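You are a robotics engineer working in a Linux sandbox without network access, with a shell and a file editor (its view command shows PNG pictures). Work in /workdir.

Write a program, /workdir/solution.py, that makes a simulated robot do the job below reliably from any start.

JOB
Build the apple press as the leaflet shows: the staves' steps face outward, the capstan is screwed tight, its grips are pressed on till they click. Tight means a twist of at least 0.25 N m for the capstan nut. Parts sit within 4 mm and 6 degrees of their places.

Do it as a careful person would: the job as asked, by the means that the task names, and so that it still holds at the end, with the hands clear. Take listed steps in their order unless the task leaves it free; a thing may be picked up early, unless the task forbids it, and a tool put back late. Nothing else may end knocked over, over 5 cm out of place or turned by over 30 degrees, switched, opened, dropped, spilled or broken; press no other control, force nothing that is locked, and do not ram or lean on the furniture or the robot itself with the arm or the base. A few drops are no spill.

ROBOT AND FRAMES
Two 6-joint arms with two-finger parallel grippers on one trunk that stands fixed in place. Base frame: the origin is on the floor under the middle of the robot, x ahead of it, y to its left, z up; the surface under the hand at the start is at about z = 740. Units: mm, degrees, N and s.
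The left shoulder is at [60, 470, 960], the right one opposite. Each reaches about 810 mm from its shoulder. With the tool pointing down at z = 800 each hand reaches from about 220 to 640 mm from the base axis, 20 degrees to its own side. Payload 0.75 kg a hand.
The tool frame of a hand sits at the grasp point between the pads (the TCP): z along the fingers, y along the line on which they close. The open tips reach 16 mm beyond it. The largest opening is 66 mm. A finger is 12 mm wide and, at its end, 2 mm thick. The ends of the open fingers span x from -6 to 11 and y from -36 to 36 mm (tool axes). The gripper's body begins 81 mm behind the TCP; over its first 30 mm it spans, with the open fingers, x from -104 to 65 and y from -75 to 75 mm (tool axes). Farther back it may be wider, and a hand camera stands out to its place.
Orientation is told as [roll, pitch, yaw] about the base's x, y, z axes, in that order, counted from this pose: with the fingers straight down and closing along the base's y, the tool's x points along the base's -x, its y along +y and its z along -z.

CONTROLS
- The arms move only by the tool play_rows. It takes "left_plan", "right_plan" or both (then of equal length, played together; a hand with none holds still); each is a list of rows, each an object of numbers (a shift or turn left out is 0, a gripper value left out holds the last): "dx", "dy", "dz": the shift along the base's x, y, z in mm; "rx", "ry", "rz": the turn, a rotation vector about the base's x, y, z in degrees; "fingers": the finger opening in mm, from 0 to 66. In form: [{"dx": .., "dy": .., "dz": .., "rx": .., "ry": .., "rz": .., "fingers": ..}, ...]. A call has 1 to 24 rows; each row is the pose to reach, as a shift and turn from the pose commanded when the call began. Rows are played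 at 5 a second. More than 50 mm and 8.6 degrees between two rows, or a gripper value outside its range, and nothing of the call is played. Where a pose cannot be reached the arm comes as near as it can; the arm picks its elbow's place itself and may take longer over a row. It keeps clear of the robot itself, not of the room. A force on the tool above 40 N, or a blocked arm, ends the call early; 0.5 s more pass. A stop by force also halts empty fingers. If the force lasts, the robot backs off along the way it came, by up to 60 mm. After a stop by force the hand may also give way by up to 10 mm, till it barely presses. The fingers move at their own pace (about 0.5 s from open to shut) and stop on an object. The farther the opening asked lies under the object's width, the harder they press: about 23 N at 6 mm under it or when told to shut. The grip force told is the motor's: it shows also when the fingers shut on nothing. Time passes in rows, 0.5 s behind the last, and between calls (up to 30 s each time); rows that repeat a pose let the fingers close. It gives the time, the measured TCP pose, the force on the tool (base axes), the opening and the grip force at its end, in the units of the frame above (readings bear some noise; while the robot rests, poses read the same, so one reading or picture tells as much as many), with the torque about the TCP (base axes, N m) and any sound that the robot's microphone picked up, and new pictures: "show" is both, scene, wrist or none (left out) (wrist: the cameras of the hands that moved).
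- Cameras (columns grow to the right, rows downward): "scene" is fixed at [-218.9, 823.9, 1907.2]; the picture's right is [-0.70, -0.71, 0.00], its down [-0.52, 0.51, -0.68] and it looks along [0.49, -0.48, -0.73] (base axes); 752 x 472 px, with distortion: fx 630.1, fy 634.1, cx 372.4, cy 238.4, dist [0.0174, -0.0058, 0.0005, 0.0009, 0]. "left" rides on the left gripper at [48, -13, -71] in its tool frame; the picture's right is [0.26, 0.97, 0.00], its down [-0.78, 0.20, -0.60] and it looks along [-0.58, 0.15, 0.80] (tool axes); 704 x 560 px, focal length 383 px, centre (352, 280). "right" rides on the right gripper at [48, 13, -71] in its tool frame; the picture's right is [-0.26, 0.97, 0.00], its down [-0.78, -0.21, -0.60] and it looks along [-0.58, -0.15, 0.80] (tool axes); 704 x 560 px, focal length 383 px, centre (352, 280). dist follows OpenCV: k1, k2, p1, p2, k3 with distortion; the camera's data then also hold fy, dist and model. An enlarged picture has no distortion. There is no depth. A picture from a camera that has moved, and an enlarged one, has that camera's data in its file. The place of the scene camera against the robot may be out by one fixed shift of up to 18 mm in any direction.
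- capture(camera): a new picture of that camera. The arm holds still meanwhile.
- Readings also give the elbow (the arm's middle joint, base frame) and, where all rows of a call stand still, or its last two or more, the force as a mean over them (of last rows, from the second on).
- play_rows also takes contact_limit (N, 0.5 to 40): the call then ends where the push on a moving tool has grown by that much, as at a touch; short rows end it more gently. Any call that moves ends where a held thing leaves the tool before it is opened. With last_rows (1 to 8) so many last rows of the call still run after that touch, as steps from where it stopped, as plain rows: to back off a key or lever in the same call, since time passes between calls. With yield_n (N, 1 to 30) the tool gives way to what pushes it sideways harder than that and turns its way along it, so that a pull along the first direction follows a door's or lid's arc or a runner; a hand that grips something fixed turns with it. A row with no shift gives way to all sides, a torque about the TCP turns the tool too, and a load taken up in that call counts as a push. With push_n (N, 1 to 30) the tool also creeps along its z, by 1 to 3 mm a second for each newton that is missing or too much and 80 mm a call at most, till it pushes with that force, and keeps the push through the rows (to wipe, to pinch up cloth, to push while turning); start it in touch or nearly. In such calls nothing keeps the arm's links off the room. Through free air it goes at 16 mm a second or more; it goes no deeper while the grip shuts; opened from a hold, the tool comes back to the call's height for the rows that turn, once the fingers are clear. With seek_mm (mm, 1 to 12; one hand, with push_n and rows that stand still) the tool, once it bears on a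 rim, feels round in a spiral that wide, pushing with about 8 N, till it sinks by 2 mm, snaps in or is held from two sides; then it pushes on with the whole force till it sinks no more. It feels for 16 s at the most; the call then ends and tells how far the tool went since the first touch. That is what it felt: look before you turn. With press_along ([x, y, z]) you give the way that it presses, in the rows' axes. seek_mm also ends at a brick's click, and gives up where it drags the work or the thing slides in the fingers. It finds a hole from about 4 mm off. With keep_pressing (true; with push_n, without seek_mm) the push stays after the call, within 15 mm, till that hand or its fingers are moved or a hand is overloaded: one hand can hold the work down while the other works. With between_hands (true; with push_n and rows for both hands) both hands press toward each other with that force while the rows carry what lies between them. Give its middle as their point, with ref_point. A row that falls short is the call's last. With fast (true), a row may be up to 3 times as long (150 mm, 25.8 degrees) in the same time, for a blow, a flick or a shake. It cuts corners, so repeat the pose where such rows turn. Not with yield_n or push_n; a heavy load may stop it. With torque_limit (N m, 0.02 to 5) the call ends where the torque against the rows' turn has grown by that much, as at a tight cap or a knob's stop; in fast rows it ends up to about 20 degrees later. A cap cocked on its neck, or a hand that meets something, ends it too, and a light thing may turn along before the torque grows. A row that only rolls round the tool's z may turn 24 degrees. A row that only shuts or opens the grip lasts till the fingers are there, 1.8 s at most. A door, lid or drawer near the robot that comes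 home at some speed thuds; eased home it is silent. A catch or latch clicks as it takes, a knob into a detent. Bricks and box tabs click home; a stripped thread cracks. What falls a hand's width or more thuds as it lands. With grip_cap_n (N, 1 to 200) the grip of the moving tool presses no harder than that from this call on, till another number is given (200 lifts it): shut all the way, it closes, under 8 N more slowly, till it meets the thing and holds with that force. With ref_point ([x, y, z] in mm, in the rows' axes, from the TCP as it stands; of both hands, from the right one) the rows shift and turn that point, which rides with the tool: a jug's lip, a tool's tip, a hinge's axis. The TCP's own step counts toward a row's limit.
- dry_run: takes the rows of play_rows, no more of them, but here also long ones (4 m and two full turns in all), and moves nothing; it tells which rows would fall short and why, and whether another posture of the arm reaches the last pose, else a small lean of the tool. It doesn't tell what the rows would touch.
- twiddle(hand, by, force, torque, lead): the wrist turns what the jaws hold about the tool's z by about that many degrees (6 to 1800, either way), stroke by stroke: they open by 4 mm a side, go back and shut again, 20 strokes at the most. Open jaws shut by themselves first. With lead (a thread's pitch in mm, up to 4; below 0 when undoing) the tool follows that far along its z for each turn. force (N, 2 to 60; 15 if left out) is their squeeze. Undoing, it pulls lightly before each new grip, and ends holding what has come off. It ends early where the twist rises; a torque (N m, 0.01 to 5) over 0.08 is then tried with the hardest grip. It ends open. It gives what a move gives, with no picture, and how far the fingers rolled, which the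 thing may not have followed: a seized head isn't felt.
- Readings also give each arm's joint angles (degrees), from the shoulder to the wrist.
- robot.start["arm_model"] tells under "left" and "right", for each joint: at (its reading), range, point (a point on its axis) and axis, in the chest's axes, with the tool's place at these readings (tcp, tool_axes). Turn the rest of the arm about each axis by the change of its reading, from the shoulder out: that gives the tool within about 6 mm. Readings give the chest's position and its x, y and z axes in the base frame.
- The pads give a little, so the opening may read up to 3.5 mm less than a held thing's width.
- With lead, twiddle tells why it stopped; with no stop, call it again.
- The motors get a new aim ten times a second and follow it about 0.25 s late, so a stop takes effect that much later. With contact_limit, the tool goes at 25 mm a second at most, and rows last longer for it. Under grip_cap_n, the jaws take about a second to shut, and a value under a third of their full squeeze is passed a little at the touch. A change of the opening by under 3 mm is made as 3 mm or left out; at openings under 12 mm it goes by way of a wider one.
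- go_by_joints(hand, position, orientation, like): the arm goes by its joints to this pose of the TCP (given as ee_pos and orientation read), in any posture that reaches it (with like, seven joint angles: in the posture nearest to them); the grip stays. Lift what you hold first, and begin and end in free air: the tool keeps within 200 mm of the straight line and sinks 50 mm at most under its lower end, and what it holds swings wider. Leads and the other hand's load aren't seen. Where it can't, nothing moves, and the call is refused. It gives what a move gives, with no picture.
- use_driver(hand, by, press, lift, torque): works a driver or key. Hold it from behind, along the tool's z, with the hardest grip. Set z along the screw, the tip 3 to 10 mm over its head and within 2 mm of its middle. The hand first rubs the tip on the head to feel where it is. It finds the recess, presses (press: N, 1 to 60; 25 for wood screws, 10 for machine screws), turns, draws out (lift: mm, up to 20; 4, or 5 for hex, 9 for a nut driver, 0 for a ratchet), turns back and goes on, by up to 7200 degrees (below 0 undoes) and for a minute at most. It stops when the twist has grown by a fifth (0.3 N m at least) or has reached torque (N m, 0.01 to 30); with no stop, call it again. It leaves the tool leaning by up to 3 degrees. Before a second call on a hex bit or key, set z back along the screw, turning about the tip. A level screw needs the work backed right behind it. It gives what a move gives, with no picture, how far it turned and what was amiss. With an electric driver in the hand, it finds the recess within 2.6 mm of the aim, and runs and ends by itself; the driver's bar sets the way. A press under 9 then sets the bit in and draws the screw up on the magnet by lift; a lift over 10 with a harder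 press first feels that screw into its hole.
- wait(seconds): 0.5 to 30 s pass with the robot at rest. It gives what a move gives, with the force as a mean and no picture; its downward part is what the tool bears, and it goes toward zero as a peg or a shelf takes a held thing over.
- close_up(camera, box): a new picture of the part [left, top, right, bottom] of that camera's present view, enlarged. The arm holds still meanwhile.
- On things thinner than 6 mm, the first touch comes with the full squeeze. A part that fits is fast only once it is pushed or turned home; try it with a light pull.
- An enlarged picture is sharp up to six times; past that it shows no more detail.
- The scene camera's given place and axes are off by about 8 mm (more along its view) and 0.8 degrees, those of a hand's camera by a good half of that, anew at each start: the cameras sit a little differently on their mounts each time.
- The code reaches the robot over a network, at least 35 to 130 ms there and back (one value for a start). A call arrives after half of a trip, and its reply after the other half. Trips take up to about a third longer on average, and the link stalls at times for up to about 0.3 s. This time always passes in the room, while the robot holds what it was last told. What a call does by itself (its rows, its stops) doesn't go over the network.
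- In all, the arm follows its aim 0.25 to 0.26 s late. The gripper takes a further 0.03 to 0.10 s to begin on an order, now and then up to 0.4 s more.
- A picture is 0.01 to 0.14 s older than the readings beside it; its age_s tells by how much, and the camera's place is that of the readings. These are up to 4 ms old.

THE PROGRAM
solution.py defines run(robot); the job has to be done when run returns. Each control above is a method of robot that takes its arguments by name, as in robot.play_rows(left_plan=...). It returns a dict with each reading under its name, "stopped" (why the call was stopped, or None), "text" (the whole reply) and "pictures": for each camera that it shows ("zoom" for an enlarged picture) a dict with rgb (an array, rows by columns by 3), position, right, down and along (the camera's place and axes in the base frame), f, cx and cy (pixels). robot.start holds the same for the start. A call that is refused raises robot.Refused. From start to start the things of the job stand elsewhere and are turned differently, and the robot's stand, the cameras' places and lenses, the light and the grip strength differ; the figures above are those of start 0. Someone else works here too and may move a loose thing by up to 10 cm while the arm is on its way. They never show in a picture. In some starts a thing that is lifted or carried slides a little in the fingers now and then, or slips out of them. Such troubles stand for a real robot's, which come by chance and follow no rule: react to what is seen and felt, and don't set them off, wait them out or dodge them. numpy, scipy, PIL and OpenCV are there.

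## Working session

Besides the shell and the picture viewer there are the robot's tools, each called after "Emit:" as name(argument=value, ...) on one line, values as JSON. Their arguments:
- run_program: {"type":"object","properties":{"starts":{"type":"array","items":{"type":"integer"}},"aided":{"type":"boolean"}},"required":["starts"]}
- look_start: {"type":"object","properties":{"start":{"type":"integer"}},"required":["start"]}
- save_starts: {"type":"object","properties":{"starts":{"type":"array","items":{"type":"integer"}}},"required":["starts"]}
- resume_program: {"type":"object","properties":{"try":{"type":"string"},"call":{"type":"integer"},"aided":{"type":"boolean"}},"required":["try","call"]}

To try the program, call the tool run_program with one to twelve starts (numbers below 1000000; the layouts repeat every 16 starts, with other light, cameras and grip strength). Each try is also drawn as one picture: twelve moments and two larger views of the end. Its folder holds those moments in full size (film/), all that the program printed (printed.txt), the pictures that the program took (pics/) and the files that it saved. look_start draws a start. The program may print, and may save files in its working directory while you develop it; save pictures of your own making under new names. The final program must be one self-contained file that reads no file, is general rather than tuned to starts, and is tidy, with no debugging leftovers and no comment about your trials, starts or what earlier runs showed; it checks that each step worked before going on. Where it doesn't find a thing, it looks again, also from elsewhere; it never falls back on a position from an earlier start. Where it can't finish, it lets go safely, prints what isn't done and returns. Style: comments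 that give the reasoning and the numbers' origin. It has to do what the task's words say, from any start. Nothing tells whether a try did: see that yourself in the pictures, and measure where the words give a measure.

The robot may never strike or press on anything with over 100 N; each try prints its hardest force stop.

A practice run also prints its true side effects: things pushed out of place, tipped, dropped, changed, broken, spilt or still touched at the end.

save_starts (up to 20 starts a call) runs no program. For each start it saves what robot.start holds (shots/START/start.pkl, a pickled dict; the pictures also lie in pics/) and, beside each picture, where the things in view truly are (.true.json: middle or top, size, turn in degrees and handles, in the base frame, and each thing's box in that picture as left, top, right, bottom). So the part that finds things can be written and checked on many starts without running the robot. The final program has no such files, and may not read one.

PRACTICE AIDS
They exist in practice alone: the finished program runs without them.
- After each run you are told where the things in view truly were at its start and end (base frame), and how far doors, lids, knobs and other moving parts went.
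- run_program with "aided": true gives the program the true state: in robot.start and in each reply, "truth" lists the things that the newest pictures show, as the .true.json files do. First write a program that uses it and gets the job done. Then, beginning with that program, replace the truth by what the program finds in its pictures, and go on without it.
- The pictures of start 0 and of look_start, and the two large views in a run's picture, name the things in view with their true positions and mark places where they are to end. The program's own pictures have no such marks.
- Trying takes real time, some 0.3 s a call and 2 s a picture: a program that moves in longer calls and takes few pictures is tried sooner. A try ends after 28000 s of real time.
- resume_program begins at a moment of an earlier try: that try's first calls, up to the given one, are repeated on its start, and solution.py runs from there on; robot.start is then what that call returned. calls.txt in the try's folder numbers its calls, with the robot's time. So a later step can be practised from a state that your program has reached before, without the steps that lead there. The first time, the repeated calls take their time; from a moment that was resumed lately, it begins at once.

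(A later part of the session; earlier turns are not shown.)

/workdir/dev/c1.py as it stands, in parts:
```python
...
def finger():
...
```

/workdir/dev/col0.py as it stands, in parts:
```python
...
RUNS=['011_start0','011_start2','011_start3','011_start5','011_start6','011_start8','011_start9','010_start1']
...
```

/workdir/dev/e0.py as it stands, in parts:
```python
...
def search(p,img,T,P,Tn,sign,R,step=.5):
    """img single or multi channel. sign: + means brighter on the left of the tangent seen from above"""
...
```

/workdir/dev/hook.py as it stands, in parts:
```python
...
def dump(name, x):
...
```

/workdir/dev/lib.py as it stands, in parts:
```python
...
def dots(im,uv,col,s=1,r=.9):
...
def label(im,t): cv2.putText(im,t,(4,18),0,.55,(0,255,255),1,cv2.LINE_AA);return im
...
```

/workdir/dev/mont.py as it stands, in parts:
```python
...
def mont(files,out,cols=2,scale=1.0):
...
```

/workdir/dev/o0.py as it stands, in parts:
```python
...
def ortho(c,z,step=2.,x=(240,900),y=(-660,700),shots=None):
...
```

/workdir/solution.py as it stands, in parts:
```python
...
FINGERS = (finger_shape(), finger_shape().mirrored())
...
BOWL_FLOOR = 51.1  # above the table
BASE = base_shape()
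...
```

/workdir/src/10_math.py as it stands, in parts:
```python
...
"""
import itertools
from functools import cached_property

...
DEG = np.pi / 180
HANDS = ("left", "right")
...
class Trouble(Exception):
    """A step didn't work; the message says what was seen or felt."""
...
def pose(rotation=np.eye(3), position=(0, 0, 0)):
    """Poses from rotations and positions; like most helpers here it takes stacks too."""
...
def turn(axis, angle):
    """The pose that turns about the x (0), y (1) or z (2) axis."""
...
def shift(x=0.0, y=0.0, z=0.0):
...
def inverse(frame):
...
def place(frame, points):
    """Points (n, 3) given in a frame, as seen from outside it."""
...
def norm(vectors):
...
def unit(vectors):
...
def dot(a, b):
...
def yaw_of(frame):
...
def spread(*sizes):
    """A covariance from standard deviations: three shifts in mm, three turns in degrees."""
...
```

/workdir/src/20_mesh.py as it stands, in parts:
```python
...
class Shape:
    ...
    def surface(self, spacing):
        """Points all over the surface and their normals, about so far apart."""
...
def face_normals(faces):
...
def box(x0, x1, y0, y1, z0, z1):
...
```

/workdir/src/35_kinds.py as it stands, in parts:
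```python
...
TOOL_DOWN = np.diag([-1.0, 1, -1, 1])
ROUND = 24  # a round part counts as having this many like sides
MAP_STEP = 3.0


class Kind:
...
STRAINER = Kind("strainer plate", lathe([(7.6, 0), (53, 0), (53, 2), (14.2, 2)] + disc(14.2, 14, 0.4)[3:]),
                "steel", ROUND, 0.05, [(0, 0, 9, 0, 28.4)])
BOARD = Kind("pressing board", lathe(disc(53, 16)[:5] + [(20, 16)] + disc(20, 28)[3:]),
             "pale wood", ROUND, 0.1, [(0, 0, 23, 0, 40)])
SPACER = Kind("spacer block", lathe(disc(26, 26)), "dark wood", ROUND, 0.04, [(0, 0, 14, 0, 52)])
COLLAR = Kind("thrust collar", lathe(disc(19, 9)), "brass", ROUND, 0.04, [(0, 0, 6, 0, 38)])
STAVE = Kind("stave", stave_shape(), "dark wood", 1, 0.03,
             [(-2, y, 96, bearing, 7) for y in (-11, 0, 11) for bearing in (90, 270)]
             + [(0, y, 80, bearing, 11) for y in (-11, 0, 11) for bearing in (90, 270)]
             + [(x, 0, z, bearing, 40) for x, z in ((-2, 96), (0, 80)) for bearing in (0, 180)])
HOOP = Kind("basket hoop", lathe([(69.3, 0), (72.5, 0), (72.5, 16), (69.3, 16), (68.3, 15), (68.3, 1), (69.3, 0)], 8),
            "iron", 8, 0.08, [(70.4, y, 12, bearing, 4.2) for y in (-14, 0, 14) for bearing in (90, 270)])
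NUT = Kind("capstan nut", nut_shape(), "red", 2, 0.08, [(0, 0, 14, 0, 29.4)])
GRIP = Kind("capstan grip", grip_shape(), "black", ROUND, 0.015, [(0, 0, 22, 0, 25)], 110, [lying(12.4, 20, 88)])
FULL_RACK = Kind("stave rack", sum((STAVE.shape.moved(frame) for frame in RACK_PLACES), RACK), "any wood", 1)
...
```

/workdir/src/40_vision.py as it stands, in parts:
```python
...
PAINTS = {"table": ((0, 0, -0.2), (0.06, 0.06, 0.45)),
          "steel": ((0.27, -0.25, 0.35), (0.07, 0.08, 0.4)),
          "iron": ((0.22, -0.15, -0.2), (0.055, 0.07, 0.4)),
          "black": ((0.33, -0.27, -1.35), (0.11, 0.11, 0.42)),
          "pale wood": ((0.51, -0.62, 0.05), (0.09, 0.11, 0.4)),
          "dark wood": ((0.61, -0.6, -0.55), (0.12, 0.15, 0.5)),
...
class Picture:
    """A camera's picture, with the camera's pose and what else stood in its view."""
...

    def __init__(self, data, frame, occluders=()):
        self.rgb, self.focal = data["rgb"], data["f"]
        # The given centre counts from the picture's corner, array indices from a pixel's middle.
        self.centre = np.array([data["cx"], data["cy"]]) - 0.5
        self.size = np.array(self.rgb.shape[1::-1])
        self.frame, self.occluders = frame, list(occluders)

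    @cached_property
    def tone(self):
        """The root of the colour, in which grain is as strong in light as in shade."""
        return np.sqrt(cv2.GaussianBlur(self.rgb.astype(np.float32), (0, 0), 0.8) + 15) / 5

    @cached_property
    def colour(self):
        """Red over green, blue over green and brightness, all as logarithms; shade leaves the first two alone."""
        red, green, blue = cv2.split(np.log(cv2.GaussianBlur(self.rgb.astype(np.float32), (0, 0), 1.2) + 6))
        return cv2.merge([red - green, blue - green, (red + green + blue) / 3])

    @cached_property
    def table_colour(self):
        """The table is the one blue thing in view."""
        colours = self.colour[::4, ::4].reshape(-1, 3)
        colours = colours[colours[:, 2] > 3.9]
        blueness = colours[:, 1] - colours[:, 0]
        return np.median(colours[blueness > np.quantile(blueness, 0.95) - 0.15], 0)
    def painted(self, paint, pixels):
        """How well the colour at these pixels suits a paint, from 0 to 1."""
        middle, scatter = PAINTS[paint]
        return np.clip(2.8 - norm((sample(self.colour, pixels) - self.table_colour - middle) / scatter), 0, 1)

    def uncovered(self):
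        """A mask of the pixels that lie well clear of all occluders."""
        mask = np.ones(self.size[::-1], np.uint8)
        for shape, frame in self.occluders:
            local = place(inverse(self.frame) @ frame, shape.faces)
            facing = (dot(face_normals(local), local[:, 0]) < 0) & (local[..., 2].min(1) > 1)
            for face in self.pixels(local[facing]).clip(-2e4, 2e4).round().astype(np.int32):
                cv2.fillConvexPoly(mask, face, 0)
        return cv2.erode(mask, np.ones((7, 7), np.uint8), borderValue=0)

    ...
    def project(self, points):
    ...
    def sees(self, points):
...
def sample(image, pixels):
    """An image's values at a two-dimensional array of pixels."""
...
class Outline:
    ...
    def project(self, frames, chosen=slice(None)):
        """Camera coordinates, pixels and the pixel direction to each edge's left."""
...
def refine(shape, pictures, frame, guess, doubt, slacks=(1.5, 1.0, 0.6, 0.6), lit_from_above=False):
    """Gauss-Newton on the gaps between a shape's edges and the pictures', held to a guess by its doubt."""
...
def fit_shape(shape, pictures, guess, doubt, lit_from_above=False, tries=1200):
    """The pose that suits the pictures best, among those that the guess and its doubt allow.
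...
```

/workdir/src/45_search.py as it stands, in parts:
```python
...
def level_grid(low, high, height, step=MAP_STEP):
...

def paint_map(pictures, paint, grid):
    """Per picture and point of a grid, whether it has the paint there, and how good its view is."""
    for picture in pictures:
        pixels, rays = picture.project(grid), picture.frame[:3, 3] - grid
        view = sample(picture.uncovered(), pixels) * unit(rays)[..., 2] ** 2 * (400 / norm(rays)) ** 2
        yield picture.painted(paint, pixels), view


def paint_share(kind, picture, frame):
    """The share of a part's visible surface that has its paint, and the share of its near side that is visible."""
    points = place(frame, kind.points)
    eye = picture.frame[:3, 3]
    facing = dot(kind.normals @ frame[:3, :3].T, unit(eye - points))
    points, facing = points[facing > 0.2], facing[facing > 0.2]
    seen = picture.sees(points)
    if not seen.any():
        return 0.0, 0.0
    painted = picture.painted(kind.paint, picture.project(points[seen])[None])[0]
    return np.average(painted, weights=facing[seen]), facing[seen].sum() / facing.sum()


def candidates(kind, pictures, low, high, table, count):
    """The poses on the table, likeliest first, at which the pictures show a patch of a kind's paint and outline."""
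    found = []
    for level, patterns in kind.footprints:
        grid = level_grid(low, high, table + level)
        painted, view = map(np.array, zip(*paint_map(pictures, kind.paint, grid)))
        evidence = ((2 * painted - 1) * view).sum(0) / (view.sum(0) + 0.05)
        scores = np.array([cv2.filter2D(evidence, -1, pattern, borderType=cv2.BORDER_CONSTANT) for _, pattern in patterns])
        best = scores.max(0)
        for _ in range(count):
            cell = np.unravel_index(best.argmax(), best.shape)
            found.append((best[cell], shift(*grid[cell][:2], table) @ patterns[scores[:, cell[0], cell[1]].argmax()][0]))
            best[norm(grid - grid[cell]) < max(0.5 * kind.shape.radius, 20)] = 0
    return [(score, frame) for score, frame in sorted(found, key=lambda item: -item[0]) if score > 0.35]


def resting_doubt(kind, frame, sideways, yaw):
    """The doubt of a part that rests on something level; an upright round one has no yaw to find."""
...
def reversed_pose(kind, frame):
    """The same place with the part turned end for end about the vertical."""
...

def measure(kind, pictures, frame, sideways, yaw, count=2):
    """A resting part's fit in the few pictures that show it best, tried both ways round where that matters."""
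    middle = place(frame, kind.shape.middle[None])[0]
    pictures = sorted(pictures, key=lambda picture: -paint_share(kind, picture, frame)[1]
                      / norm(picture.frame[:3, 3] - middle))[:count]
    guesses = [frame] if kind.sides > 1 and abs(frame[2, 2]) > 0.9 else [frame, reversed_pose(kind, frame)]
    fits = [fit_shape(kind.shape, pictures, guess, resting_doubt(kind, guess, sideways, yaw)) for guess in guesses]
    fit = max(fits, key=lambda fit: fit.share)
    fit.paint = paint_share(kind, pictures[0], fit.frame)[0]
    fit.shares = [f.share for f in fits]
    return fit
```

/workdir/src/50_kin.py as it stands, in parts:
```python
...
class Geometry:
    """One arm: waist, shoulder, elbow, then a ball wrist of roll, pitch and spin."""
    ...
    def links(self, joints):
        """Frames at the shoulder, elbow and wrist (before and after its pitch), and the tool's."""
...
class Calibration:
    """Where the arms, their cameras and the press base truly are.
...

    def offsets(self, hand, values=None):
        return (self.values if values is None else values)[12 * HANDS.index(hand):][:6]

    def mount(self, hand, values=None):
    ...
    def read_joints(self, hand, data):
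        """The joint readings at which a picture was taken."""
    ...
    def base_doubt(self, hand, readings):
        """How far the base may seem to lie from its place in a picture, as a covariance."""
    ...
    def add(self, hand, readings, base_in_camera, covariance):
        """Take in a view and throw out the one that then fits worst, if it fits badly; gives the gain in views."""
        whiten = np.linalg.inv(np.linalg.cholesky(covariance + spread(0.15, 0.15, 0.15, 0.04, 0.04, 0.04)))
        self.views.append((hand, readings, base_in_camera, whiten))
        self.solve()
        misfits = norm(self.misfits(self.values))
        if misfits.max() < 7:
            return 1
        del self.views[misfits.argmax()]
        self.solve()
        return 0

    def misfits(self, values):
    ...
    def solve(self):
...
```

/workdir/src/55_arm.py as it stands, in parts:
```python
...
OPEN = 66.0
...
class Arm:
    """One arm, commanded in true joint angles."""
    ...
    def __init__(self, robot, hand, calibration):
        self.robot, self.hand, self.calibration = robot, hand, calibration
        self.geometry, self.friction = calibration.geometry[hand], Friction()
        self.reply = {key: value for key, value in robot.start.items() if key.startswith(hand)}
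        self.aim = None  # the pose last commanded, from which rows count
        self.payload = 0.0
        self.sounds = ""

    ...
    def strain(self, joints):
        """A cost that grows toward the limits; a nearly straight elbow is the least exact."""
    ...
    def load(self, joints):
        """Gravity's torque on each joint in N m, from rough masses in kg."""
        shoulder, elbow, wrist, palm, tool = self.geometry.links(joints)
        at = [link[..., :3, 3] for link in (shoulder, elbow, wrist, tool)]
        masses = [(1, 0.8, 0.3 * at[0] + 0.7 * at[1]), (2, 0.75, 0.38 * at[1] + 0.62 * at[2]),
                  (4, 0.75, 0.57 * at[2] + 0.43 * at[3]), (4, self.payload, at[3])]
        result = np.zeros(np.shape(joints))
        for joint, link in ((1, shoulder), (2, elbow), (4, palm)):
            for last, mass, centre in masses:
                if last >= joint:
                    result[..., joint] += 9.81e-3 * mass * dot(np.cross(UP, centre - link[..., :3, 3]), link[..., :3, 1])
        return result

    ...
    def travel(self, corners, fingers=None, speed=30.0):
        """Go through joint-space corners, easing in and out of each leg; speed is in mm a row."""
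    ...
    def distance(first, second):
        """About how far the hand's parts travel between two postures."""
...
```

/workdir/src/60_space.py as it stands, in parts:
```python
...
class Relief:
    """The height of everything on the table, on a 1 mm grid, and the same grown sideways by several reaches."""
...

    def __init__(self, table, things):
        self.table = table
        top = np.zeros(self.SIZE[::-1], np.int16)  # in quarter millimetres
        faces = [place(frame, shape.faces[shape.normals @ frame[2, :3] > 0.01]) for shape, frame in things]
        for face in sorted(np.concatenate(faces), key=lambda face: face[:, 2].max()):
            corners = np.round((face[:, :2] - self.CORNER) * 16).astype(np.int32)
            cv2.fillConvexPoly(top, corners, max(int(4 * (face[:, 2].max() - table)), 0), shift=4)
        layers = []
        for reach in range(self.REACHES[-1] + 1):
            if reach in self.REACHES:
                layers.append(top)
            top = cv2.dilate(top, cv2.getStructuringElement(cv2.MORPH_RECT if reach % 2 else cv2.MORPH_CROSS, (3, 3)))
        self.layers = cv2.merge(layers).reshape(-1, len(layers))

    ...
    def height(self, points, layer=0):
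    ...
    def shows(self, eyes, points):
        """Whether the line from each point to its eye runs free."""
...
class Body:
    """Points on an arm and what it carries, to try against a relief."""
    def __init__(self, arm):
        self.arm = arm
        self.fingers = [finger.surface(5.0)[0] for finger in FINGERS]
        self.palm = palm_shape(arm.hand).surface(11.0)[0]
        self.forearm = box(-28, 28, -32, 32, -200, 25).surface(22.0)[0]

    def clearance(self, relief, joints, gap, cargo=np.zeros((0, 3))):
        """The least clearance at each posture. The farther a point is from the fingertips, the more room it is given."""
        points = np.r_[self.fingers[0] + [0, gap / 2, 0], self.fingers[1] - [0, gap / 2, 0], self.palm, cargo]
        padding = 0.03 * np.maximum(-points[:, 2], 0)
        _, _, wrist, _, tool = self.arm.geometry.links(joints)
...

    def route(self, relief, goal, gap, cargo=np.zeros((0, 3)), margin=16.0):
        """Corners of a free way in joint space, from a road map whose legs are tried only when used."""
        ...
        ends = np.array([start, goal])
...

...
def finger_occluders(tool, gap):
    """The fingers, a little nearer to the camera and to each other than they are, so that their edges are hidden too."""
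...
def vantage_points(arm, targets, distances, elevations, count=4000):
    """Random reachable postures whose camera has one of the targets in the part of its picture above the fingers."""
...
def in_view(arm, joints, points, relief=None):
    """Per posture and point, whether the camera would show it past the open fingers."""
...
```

```bash
cd /workdir; python3 - <<'E'
s=open('src/40_vision.py').read()
a=s.index('    def uncovered(self):');b=s.index('    @cached_property\n    def slopes')
s=s[:a]+'''    def covered(self, things):
        """The same picture, with more things known to stand in it."""
        picture = copy.copy(self)
        picture.occluders = self.occluders + list(things)
        if "clear" in vars(self):
            picture.clear = self.clear & self.outside(things)
        return picture

    @cached_property
    def clear(self):
        return self.outside(self.occluders)

    def outside(self, things):
        """A mask of the pixels that lie well clear of these things."""
        mask = np.ones(self.size[::-1], np.uint8)
        for shape, frame in things:
            local = place(inverse(self.frame) @ frame, shape.faces)
            facing = (dot(face_normals(local), local[:, 0]) < 0) & (local[..., 2].min(1) > 1)
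            for face in self.pixels(local[facing]).clip(-2e4, 2e4).round().astype(np.int32):
                cv2.fillConvexPoly(mask, face, 0)
        return cv2.erode(mask, np.ones((7, 7), np.uint8), borderValue=0)

'''+s[b:]
s=s.replace('''        """How well the colour at these pixels suits a paint, from 0 to 1."""
        middle, scatter = PAINTS[paint]
        return np.clip(2.8 - norm((sample(self.colour, pixels) - self.table_colour - middle) / scatter), 0, 1)
''','''        """How well the colour at these pixels suits a paint, from 0 to 1.

        Anything but the table's colour counts half for a part, since a glint hides any paint.
        """
        colour = sample(self.colour, pixels) - self.table_colour
        suits = {name: np.clip(2.8 - norm((colour - PAINTS[name][0]) / PAINTS[name][1]), 0, 1) for name in (paint, "table")}
        return suits[paint] if paint == "table" else np.maximum(suits[paint], 0.5 - 0.5 * suits["table"])
''')
open('src/40_vision.py','w').write(s)
s=open('src/10_math.py').read()
s=s.replace("import itertools\nfrom functools","import copy\nfrom collections import Counter\nfrom functools")
open('src/10_math.py','w').write(s)
s=open('src/45_search.py').read()
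s=s.replace("picture.uncovered()","picture.clear")
a=s.index('def measure(')
s=s[:a]+'''def measure(kind, pictures, frame, sideways, yaw):
    """A resting part's pose from the picture that shows it best, or None if it isn't there.

    It is tried both ways round where that matters. True parts find over half of their
    edges, chance matches under a third.
    """
    middle = place(frame, kind.shape.middle[None])[0]
    views = [(paint_share(kind, picture, frame)[1], picture) for picture in pictures]
    views = sorted((view for view in views if view[0] > 0.4), key=lambda view: norm(view[1].frame[:3, 3] - middle) / view[0] ** 2)
    guesses = [frame] if kind.sides > 1 and abs(frame[2, 2]) > 0.9 else [frame, reversed_pose(kind, frame)]
    for _, picture in views[:3]:
        fit = max((fit_shape(kind.shape, [picture], guess, resting_doubt(kind, guess, sideways, yaw)) for guess in guesses),
                  key=lambda fit: fit.share)
        if fit.share > 0.47 and paint_share(kind, picture, fit.frame)[0] > 0.45:
            return fit.frame
    return None
'''
open('src/45_search.py','w').write(s)

s=open('src/60_space.py').read()
s=s.replace('''    def __init__(self, table, things):
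        self.table = table
        top = np.zeros(self.SIZE[::-1], np.int16)  # in quarter millimetres
''','''    def __init__(self, table, things):
        self.table = table
        top = np.zeros(self.SIZE[::-1], np.int16)  # in quarter millimetres
''')
a=s.index('    def clearance(self, relief, joints, gap, cargo');b=s.index('    def route(')
s=s[:a]+'''    def room(self, relief, joints, gap):
        """At each posture, the fingers' clearance and that of the rest. The farther from the fingertips, the more room is kept."""
        _, _, wrist, _, tool = self.arm.geometry.links(joints)
        fingers = self.fingers + np.sign(self.fingers[:, 1:2]) * [0, 0.5, 0] * np.asarray(gap)[..., None, None]
        near, far = ((relief.clearance(place(tool, points)) - 0.03 * np.maximum(-points[..., 2], 0)).min(-1)
                     for points in (fingers, self.palm))
        return near, np.minimum(far, relief.clearance(place(wrist, self.forearm)).min(-1) - 8)

    def clearance(self, relief, joints, gap, cargo=None):
        """The least clearance at each posture, with points that the hand carries."""
        least = np.minimum(*self.room(relief, joints, gap))
        if cargo is None:
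            return least
        return np.minimum(least, relief.clearance(place(self.arm.geometry.tool(joints), cargo)).min(-1))

'''+s[b:]
s=s.replace("self.fingers = [finger.surface(5.0)[0] for finger in FINGERS]","self.fingers = np.concatenate([finger.surface(5.0)[0] + [0, side * 1e-3, 0] for finger, side in zip(FINGERS, (1, -1))])")
s=s.replace("cargo=np.zeros((0, 3)), margin","cargo=None, margin")
open('src/60_space.py','w').write(s)

s=open('src/35_kinds.py').read()
s=s.replace('''    @cached_property
    def footprints''','''    @cached_property
    def grasps(self):
        """Tool poses in the part's frame, each pinch leaning by steps about its line; and the widths."""
        leans = np.arange(-self.lean, self.lean + 1, 10) * DEG
        frames = [shift(x, y, z) @ turn(2, bearing * DEG) @ TOOL_DOWN @ turn(1, leans) @ shift(*-PAD)
                  for x, y, z, bearing, _ in self.pinches]
        return np.concatenate(frames), np.repeat([pinch[4] for pinch in self.pinches], len(leans))

    @cached_property
    def footprints''')
s=s.replace("MAP_STEP = 3.0\n","MAP_STEP = 3.0\nPAD = np.array([1.2, 0, 11])  # the point between the pads that a pinch is laid on, in tool axes\n")
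open('src/35_kinds.py','w').write(s)
E
cat > src/70_cell.py <<'E'


# ---------------------------------------------------------------- the work cell

TABLE = 740.0  # as told; the calibration says where it truly is
# The part of the table in the arms' reach, from the press, which is bolted to its middle.
NEAR_CORNER, FAR_CORNER = np.array([-235, -660]), np.array([300, 520])
WALL = -830.0  # to the right of the press
LEAFLET_HEIGHT = 290.0
# What there is to find, the largest first, since each find is masked out of the next search.
PARTS = {BOARD: 1, STRAINER: 1, HOOP: 1, NUT: 1, SPACER: 2, COLLAR: 1, GRIP: 2, STAVE: 8}


class Part:
    def __init__(self, kind, frame):
        self.kind, self.frame = kind, frame

    @property
    def middle(self):
        return place(self.frame, self.kind.shape.middle[None])[0]


class Cell:
    """The two arms, and what is known of the things around them."""

    def __init__(self, robot):
        self.robot = robot
        self.calibration = Calibration({hand: Geometry(robot.start, hand) for hand in HANDS}, [500, 50, TABLE + BOWL_FLOOR])
        self.arms = {hand: Arm(robot, hand, self.calibration) for hand in HANDS}
        self.bodies = {hand: Body(arm) for hand, arm in self.arms.items()}
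        self.shots = []  # of the table as it is now
        self.away = set()
        self.rack = None
        self.loose, self.built = [], []  # built parts have their poses in the base's frame
        # Till the table has been looked at, all of it counts as taller than the press, and its far side as tall as the leaflet.
        self.blocks = [box(200, 1000, -800, 800, TABLE, TABLE + 200), box(680, 1000, -800, 800, TABLE, TABLE + LEAFLET_HEIGHT)]
        self.remap()

    @property
    def base(self):
        return self.calibration.base()

    @property
    def table(self):
        return self.base[2, 3] - BOWL_FLOOR

    def things(self, without=()):
        """Shape and pose of the press as it stands, the rack and the loose parts."""
        return ([(BASE, self.base)] + [(RACK, self.rack)] * (self.rack is not None)
                + [(part.kind.shape, self.base @ part.frame) for part in self.built if part not in without]
                + [(part.kind.shape, part.frame) for part in self.loose if part not in without])

    def relief_of(self, things):
        wall = box(0, 1200, -900, self.base[1, 3] + WALL, TABLE, 1700)
        return Relief(self.table, things + [(block, np.eye(4)) for block in self.blocks + [wall]])

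    def remap(self):
        self.relief = self.relief_of(self.things())

    # ---- moving and looking

    def go(self, arm, joints, fingers=None):
        """Bring an arm to a posture by a free way, with the other one out on its own side."""
        for other in self.arms.values():
            if other is not arm:
                self.withdraw(other)
        self.away.discard(arm.hand)
        cargo = place(arm.held.frame, arm.held.kind.points) if arm.held else None
        route = self.bodies[arm.hand].route(self.relief, joints, max(arm.gap, fingers or 0), cargo)
        arm.travel(route, fingers, speed=25 if arm.held else 35)

    def withdraw(self, arm):
        if arm.hand not in self.away:
            home = np.array([8 if arm.hand == "left" else -8, -18, 98, 0, 85, 0]) * DEG
            arm.travel(self.bodies[arm.hand].route(self.relief, home, OPEN), OPEN, speed=40)
            self.away.add(arm.hand)

    def shoot(self, arm):
        data = self.robot.capture(camera=arm.hand)["pictures"][arm.hand]
        self.shots.append((arm.hand, data, arm.gap))
        return self.picture(*self.shots[-1])

    def picture(self, hand, data, gap):
        camera = self.calibration.camera(hand, self.calibration.read_joints(hand, data))
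        return Picture(data, camera, finger_occluders(camera @ inverse(self.calibration.mount(hand)), gap))

    def free_postures(self, arm, joints, count):
        joints = joints[arm.strain(joints) < 1.0][:count]
        return joints[self.bodies[arm.hand].clearance(self.relief, joints, OPEN) > 15]

    def nearest(self, arm, joints):
        joints = self.free_postures(arm, joints[np.argsort(arm.distance(joints, arm.joints))], 200)
        if not len(joints):
            raise Trouble(f"the {arm.hand} camera can't get a view")
        return joints[0]

    # ---- calibration

    def red_disc(self, picture):
        """The place where the picture looks most like the red base, and the share of the base that shows there."""
        grid = level_grid([265, -600], [800, 600], TABLE + BOWL_FLOOR + 15, 4)
        pixels = picture.project(grid)
        red, blue, _ = cv2.split(sample(picture.colour, pixels))
        evidence = sample(picture.clear, pixels) * (1.5 * ((red > 0.6) & (abs(blue) < 0.45 * red)) - 0.5)
        patch = cv2.getStructuringElement(cv2.MORPH_ELLIPSE, (51, 51)).astype(np.float32)
        share = cv2.filter2D(evidence, -1, patch / patch.sum(), borderType=cv2.BORDER_CONSTANT)
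        best = np.unravel_index(share.argmax(), share.shape)
        return grid[best], share[best]

    def find_base(self):
        """Roughly where the base is, from the first pictures or else from looks along the table."""
        pictures = [self.picture(hand, self.robot.start["pictures"][hand], OPEN) for hand in HANDS]
        spot, share = max(map(self.red_disc, pictures), key=lambda found: found[1])
        for y in (100, -100, 300, -300, 450, -450):
            if share > 0.25:
                self.calibration.expect(spot)
                return
            arm = self.arms["left" if y > 0 else "right"]
            self.go(arm, self.nearest(arm, vantage_points(arm, [480, y, TABLE], (380, 480), (50, 90))), OPEN)
            spot, share = self.red_disc(self.shoot(arm))
        raise Trouble("the press base isn't to be seen")

    def calibrate(self, arm):
        """Look at the base, each time from where the calibration is least sure, till it predicts what is seen."""
        calibration, hand, misses = self.calibration, arm.hand, 0
        for _ in range(24):
            good = calibration.count(hand)
            rim = place(self.base, np.array([[75.0, 0, 20], [-75, 0, 20], [0, 75, 20], [0, -75, 20]]))
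            joints = vantage_points(arm, rim.mean(0), (240, 430), (36, 88), 12000)
            joints = self.free_postures(arm, joints[in_view(arm, joints, rim).all(1)], 150)
            if not len(joints):
                raise Trouble(f"the {hand} camera can't get a view of the base")
            doubts = np.sqrt(np.trace(calibration.base_doubt(hand, joints - arm.offsets)[:, :3, :3], axis1=1, axis2=2))
            if good >= 7 and doubts.max() < 1.0:
                return
            self.go(arm, joints[np.argmax(np.log(doubts) - arm.distance(joints, arm.joints) / (4000 if good else 300))], OPEN)
            picture = self.shoot(arm)
            guess, doubt = self.base, calibration.base_doubt(hand, arm.readings)
            if not good:
                spot, share = self.red_disc(picture)
                guess, doubt = pose(guess[:3, :3], np.r_[spot[:2], guess[2, 3]]), spread(8, 8, 16, 3.5, 3.5, 7)
                if not calibration.views and share > 0.25:
                    calibration.expect(spot)
            seen = any(self.sight_base(picture, guess, doubt, tries) for tries in (1500, 6000))
            misses = 0 if seen else misses + 1
            if misses >= 3 and good < 4:  # an early view must have been wrong
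                calibration.forget(hand)
        if calibration.count(hand) < 6:
            raise Trouble(f"the {hand} arm couldn't be calibrated on the base")

    def sight_base(self, picture, guess, doubt, tries=1000):
        """Fit the base in the latest picture and, if half its edges are found, add that to the calibration."""
        hand, data, _ = self.shots[-1]
        fit = fit_shape(BASE, [picture], guess, doubt, True, tries)
        if fit.share < 0.5 or fit.count < 100:
            return False
        fit = refine(BASE, [picture], fit.frame, fit.frame, spread(5, 5, 5, 3, 3, 3), (0.8, 0.6, 0.6), True)
        return self.calibration.add(hand, self.calibration.read_joints(hand, data), inverse(picture.frame) @ fit.frame, fit.covariance)

    # ---- keeping track of the table

    @property
    def area(self):
        return self.base[:2, 3] + NEAR_CORNER, self.base[:2, 3] + FAR_CORNER

    def missing(self):
        """How many parts of each kind are unaccounted for."""
        held = [arm.held for arm in self.arms.values() if arm.held]
        return Counter(PARTS) - Counter(part.kind for part in self.loose + self.built + held)

    def scan(self, points, pictures=()):
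        """Add pictures, from either arm, till they show nearly all of these points of the table from well above."""
        def well_seen(eyes):
            return (norm(eyes - points) < 560) & (unit(eyes - points)[..., 2] > 0.66)

        pictures, bare = list(pictures), self.relief_of(self.things()) if self.rack is not None else Relief(self.table, self.things())
        wanted = bare.height(points, 8) < self.table + 40
        for picture in pictures:
            eye = picture.frame[:3, 3]
            wanted &= ~(picture.sees(points) & well_seen(eye) & bare.shows(eye, points))
        while wanted.any() and len(pictures) < 40:
            choices = []
            for arm in self.arms.values():
                joints = self.free_postures(arm, vantage_points(arm, points[wanted], (300, 480), (50, 90)), 100)
                eyes = (arm.geometry.tool(joints) @ self.calibration.mount(arm.hand))[:, None, :3, 3]
                seen = in_view(arm, joints, points, bare) & well_seen(eyes) & wanted
                cost = arm.distance(joints, arm.joints) / 2000 + 0.3 * (arm.hand in self.away)
                choices += [(count / (1 + price), arm, posture, view)
                            for count, price, posture, view in zip(seen.sum(1), cost, joints, seen)]
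            _, arm, posture, view = max(choices, key=lambda choice: choice[0], default=(0, None, None, np.zeros(1)))
            if view.sum() <= len(points) / 200:
                break
            self.go(arm, posture, OPEN)
            pictures.append(self.shoot(arm))
            wanted &= ~view
        return pictures

    def survey(self):
        """The first look over the whole table, to which the calibration's pictures add much."""
        points = level_grid(*self.area, self.table + 10, 30).reshape(-1, 3)
        pictures = self.scan(points, [self.picture(*shot) for shot in self.shots])
        for _ in range(3):
            self.find_rack(pictures)
            self.observe(pictures)
            if self.rack is not None:
                self.find_blocks(pictures)
                return
            pictures += self.scan(points)
        raise Trouble("the stave rack isn't to be seen")

    def find_rack(self, pictures):
        pictures = [picture.covered(self.things()) for picture in pictures]
        for frame in candidates(FULL_RACK, pictures, *self.area, self.table, 2):
            self.rack = measure(FULL_RACK, pictures, frame, 5, 4)
            if self.rack is not None:
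                self.loose += [Part(STAVE, self.rack @ spot) for spot in RACK_PLACES]
                return

    def find_blocks(self, pictures):
        """Wherever no picture shows bare table and no known thing explains it, something as tall as the leaflet stands."""
        low, high = self.area
        grid, step = level_grid(low + [150, 30], high + [150, 110], self.table, 5), 5
        painted, view = paint_map([picture.covered([]) for picture in pictures], "table", grid)
        bare = cv2.morphologyEx(((painted > 0.5) & (view > 0)).any(0).astype(np.uint8), cv2.MORPH_OPEN, np.ones((3, 3)))
        hidden = (bare == 0) & (Relief(self.table, self.things()).height(grid, 8) <= self.table)
        hidden = cv2.morphologyEx(hidden.astype(np.uint8), cv2.MORPH_OPEN, np.ones((11, 11)))
        hidden = cv2.dilate(hidden, np.ones((3, 3)))
        hidden[-1] = 1
        # Each strip of the table counts as blocked from its first hidden point to the far edge.
        self.blocks = [box(x - step / 2, 1000, y - step / 2, y + step / 2, self.table, self.table + LEAFLET_HEIGHT)
                       for x, y, _ in grid[hidden.argmax(0), np.arange(grid.shape[1])]]
        self.remap()

    def observe(self, pictures):
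        """Bring the loose parts up to date with pictures; says whether any has gone or turned up."""
        before, unseen = list(self.loose), []
        for part in before:
            views = [paint_share(part.kind, picture.covered(self.things([part])), part.frame) for picture in pictures]
            painted = [painted for painted, visible in views if visible > 0.6]
            if not painted:
                unseen.append(part)
            elif max(painted) < 0.42:
                self.loose.remove(part)
        pictures = [picture.covered(self.things()) for picture in pictures]
        for kind in PARTS:
            # A part that isn't in view where it was may have been moved into view.
            moved = [part for part in unseen if part.kind is kind and part.frame[2, 3] < self.table + 3 + 20 * (kind is GRIP)]
            count = self.missing()[kind] + len(moved)
            for frame in candidates(kind, pictures, *self.area, self.table, count + 2) if count else []:
                frame = measure(kind, pictures, frame, 4, 6) if self.missing()[kind] or moved else None
                if frame is None:
                    continue
                if not self.missing()[kind]:
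                    moved.sort(key=lambda part: -norm(part.frame[:3, 3] - frame[:3, 3]))
                    self.loose.remove(moved.pop())
                self.loose.append(Part(kind, frame))
                pictures = [picture.covered([(kind.shape, frame)]) for picture in pictures]
        if self.loose != before:
            self.remap()
        return self.loose != before
E
python3 - <<'E'
s=open('/workdir/src/45_search.py').read()
a=s.index('def paint_map');b=s.index('def paint_share')
s=s[:a]+'''def paint_map(pictures, paint, grid):
    """Per picture and point of a grid, whether it has the paint there, and how good its view is."""
    painted, view = np.zeros((2, len(pictures)) + grid.shape[:2], np.float32)
    for k, picture in enumerate(pictures):
        pixels, rays = picture.project(grid), picture.frame[:3, 3] - grid
        view[k] = sample(picture.clear, pixels) * unit(rays)[..., 2] ** 2 * (400 / norm(rays)) ** 2
        painted[k] = picture.painted(paint, pixels)
    return painted, view


'''+s[b:]
s=s.replace("painted, view = map(np.array, zip(*paint_map(pictures, kind.paint, grid)))","painted, view = paint_map(pictures, kind.paint, grid)")
s=s.replace("return [(score, frame) for score, frame in sorted(found, key=lambda item: -item[0]) if score > 0.35]","return [frame for score, frame in sorted(found, key=lambda item: -item[0]) if score > 0.4]")
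open('/workdir/src/45_search.py','w').write(s)
s=open('/workdir/src/50_kin.py').read()
s=s.replace('''    def offsets(self, hand, values=None):''','''    def expect(self, spot):
        self.guess[24:26] = self.values[24:26] = spot[:2]

    def count(self, hand):
        return sum(view[0] == hand for view in self.views)

    def forget(self, hand):
        self.views = [view for view in self.views if view[0] != hand]
        self.solve()

    def offsets(self, hand, values=None):''')
s=s.replace("if it fits badly; gives the gain in views.","if it fits badly; says whether all were kept.").replace("            return 1\n","            return True\n").replace("        return 0\n","        return False\n")
open('/workdir/src/50_kin.py','w').write(s)
s=open('/workdir/src/55_arm.py').read()
s=s.replace("        self.payload = 0.0\n","        self.held = None  # a part, with its pose in the tool's frame\n").replace("(4, self.payload, at[3])","(4, self.held.kind.mass if self.held else 0, at[3])")
open('/workdir/src/55_arm.py','w').write(s)
E
cat > dev/d1.py <<'E'
from col0 import *
from o0 import ortho
ims=[]
def draw(c,im,step=2.,x=900,y=700):
    for sh,T in c.things()+[(b,np.eye(4)) for b in c.blocks]:
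        p=place(T,sh.edges[:,0] if len(sh.faces)>6 or sh.radius<100 else sh.faces[-1,:1]*0+sh.faces.reshape(-1,3).min(0));dots(im,np.c_[(y-p[:,1])/step,(x-p[:,0])/step],(0,255,0),r=.3 if len(p)>1 else 1.5)
    return im
if __name__=='__main__':
  for r in RUNS:
    c,D=load(r);P=[c.picture(*s) for s in c.shots];t=time.time()
    c.find_rack(P);c.observe(P);c.find_blocks(P);print(r,{k.name:n for k,n in c.missing().items()},'%.1fs'%(time.time()-t),yaw_of(c.rack)/DEG)
    ims.append(label(draw(c,ortho(c,c.table)),r));c.shots=[];dump(f'tmp/cell_{r}.pkl',c) if 0 else pickle.dump((c.rack,[(p.kind.name,p.frame) for p in c.loose],[b.faces.reshape(-1,3) for b in c.blocks]),open(f'tmp/cell_{r}.pkl','wb'))
  mont(ims,'tmp/m.png',2,1)
E
python3 dev/d1.py
```

```text
011_start0 {} 6.8s 178.63336863293637
011_start2 {} 6.1s 179.93045846328204
011_start3 {} 5.8s -179.76177263651667
011_start5 {} 5.6s -179.4926844236718
011_start6 {} 5.8s 179.58035411132485
011_start8 {} 6.0s -179.09248194548664
011_start9 {} 6.9s 179.9268173224756
010_start1 {} 6.3s -179.45725387265392
```

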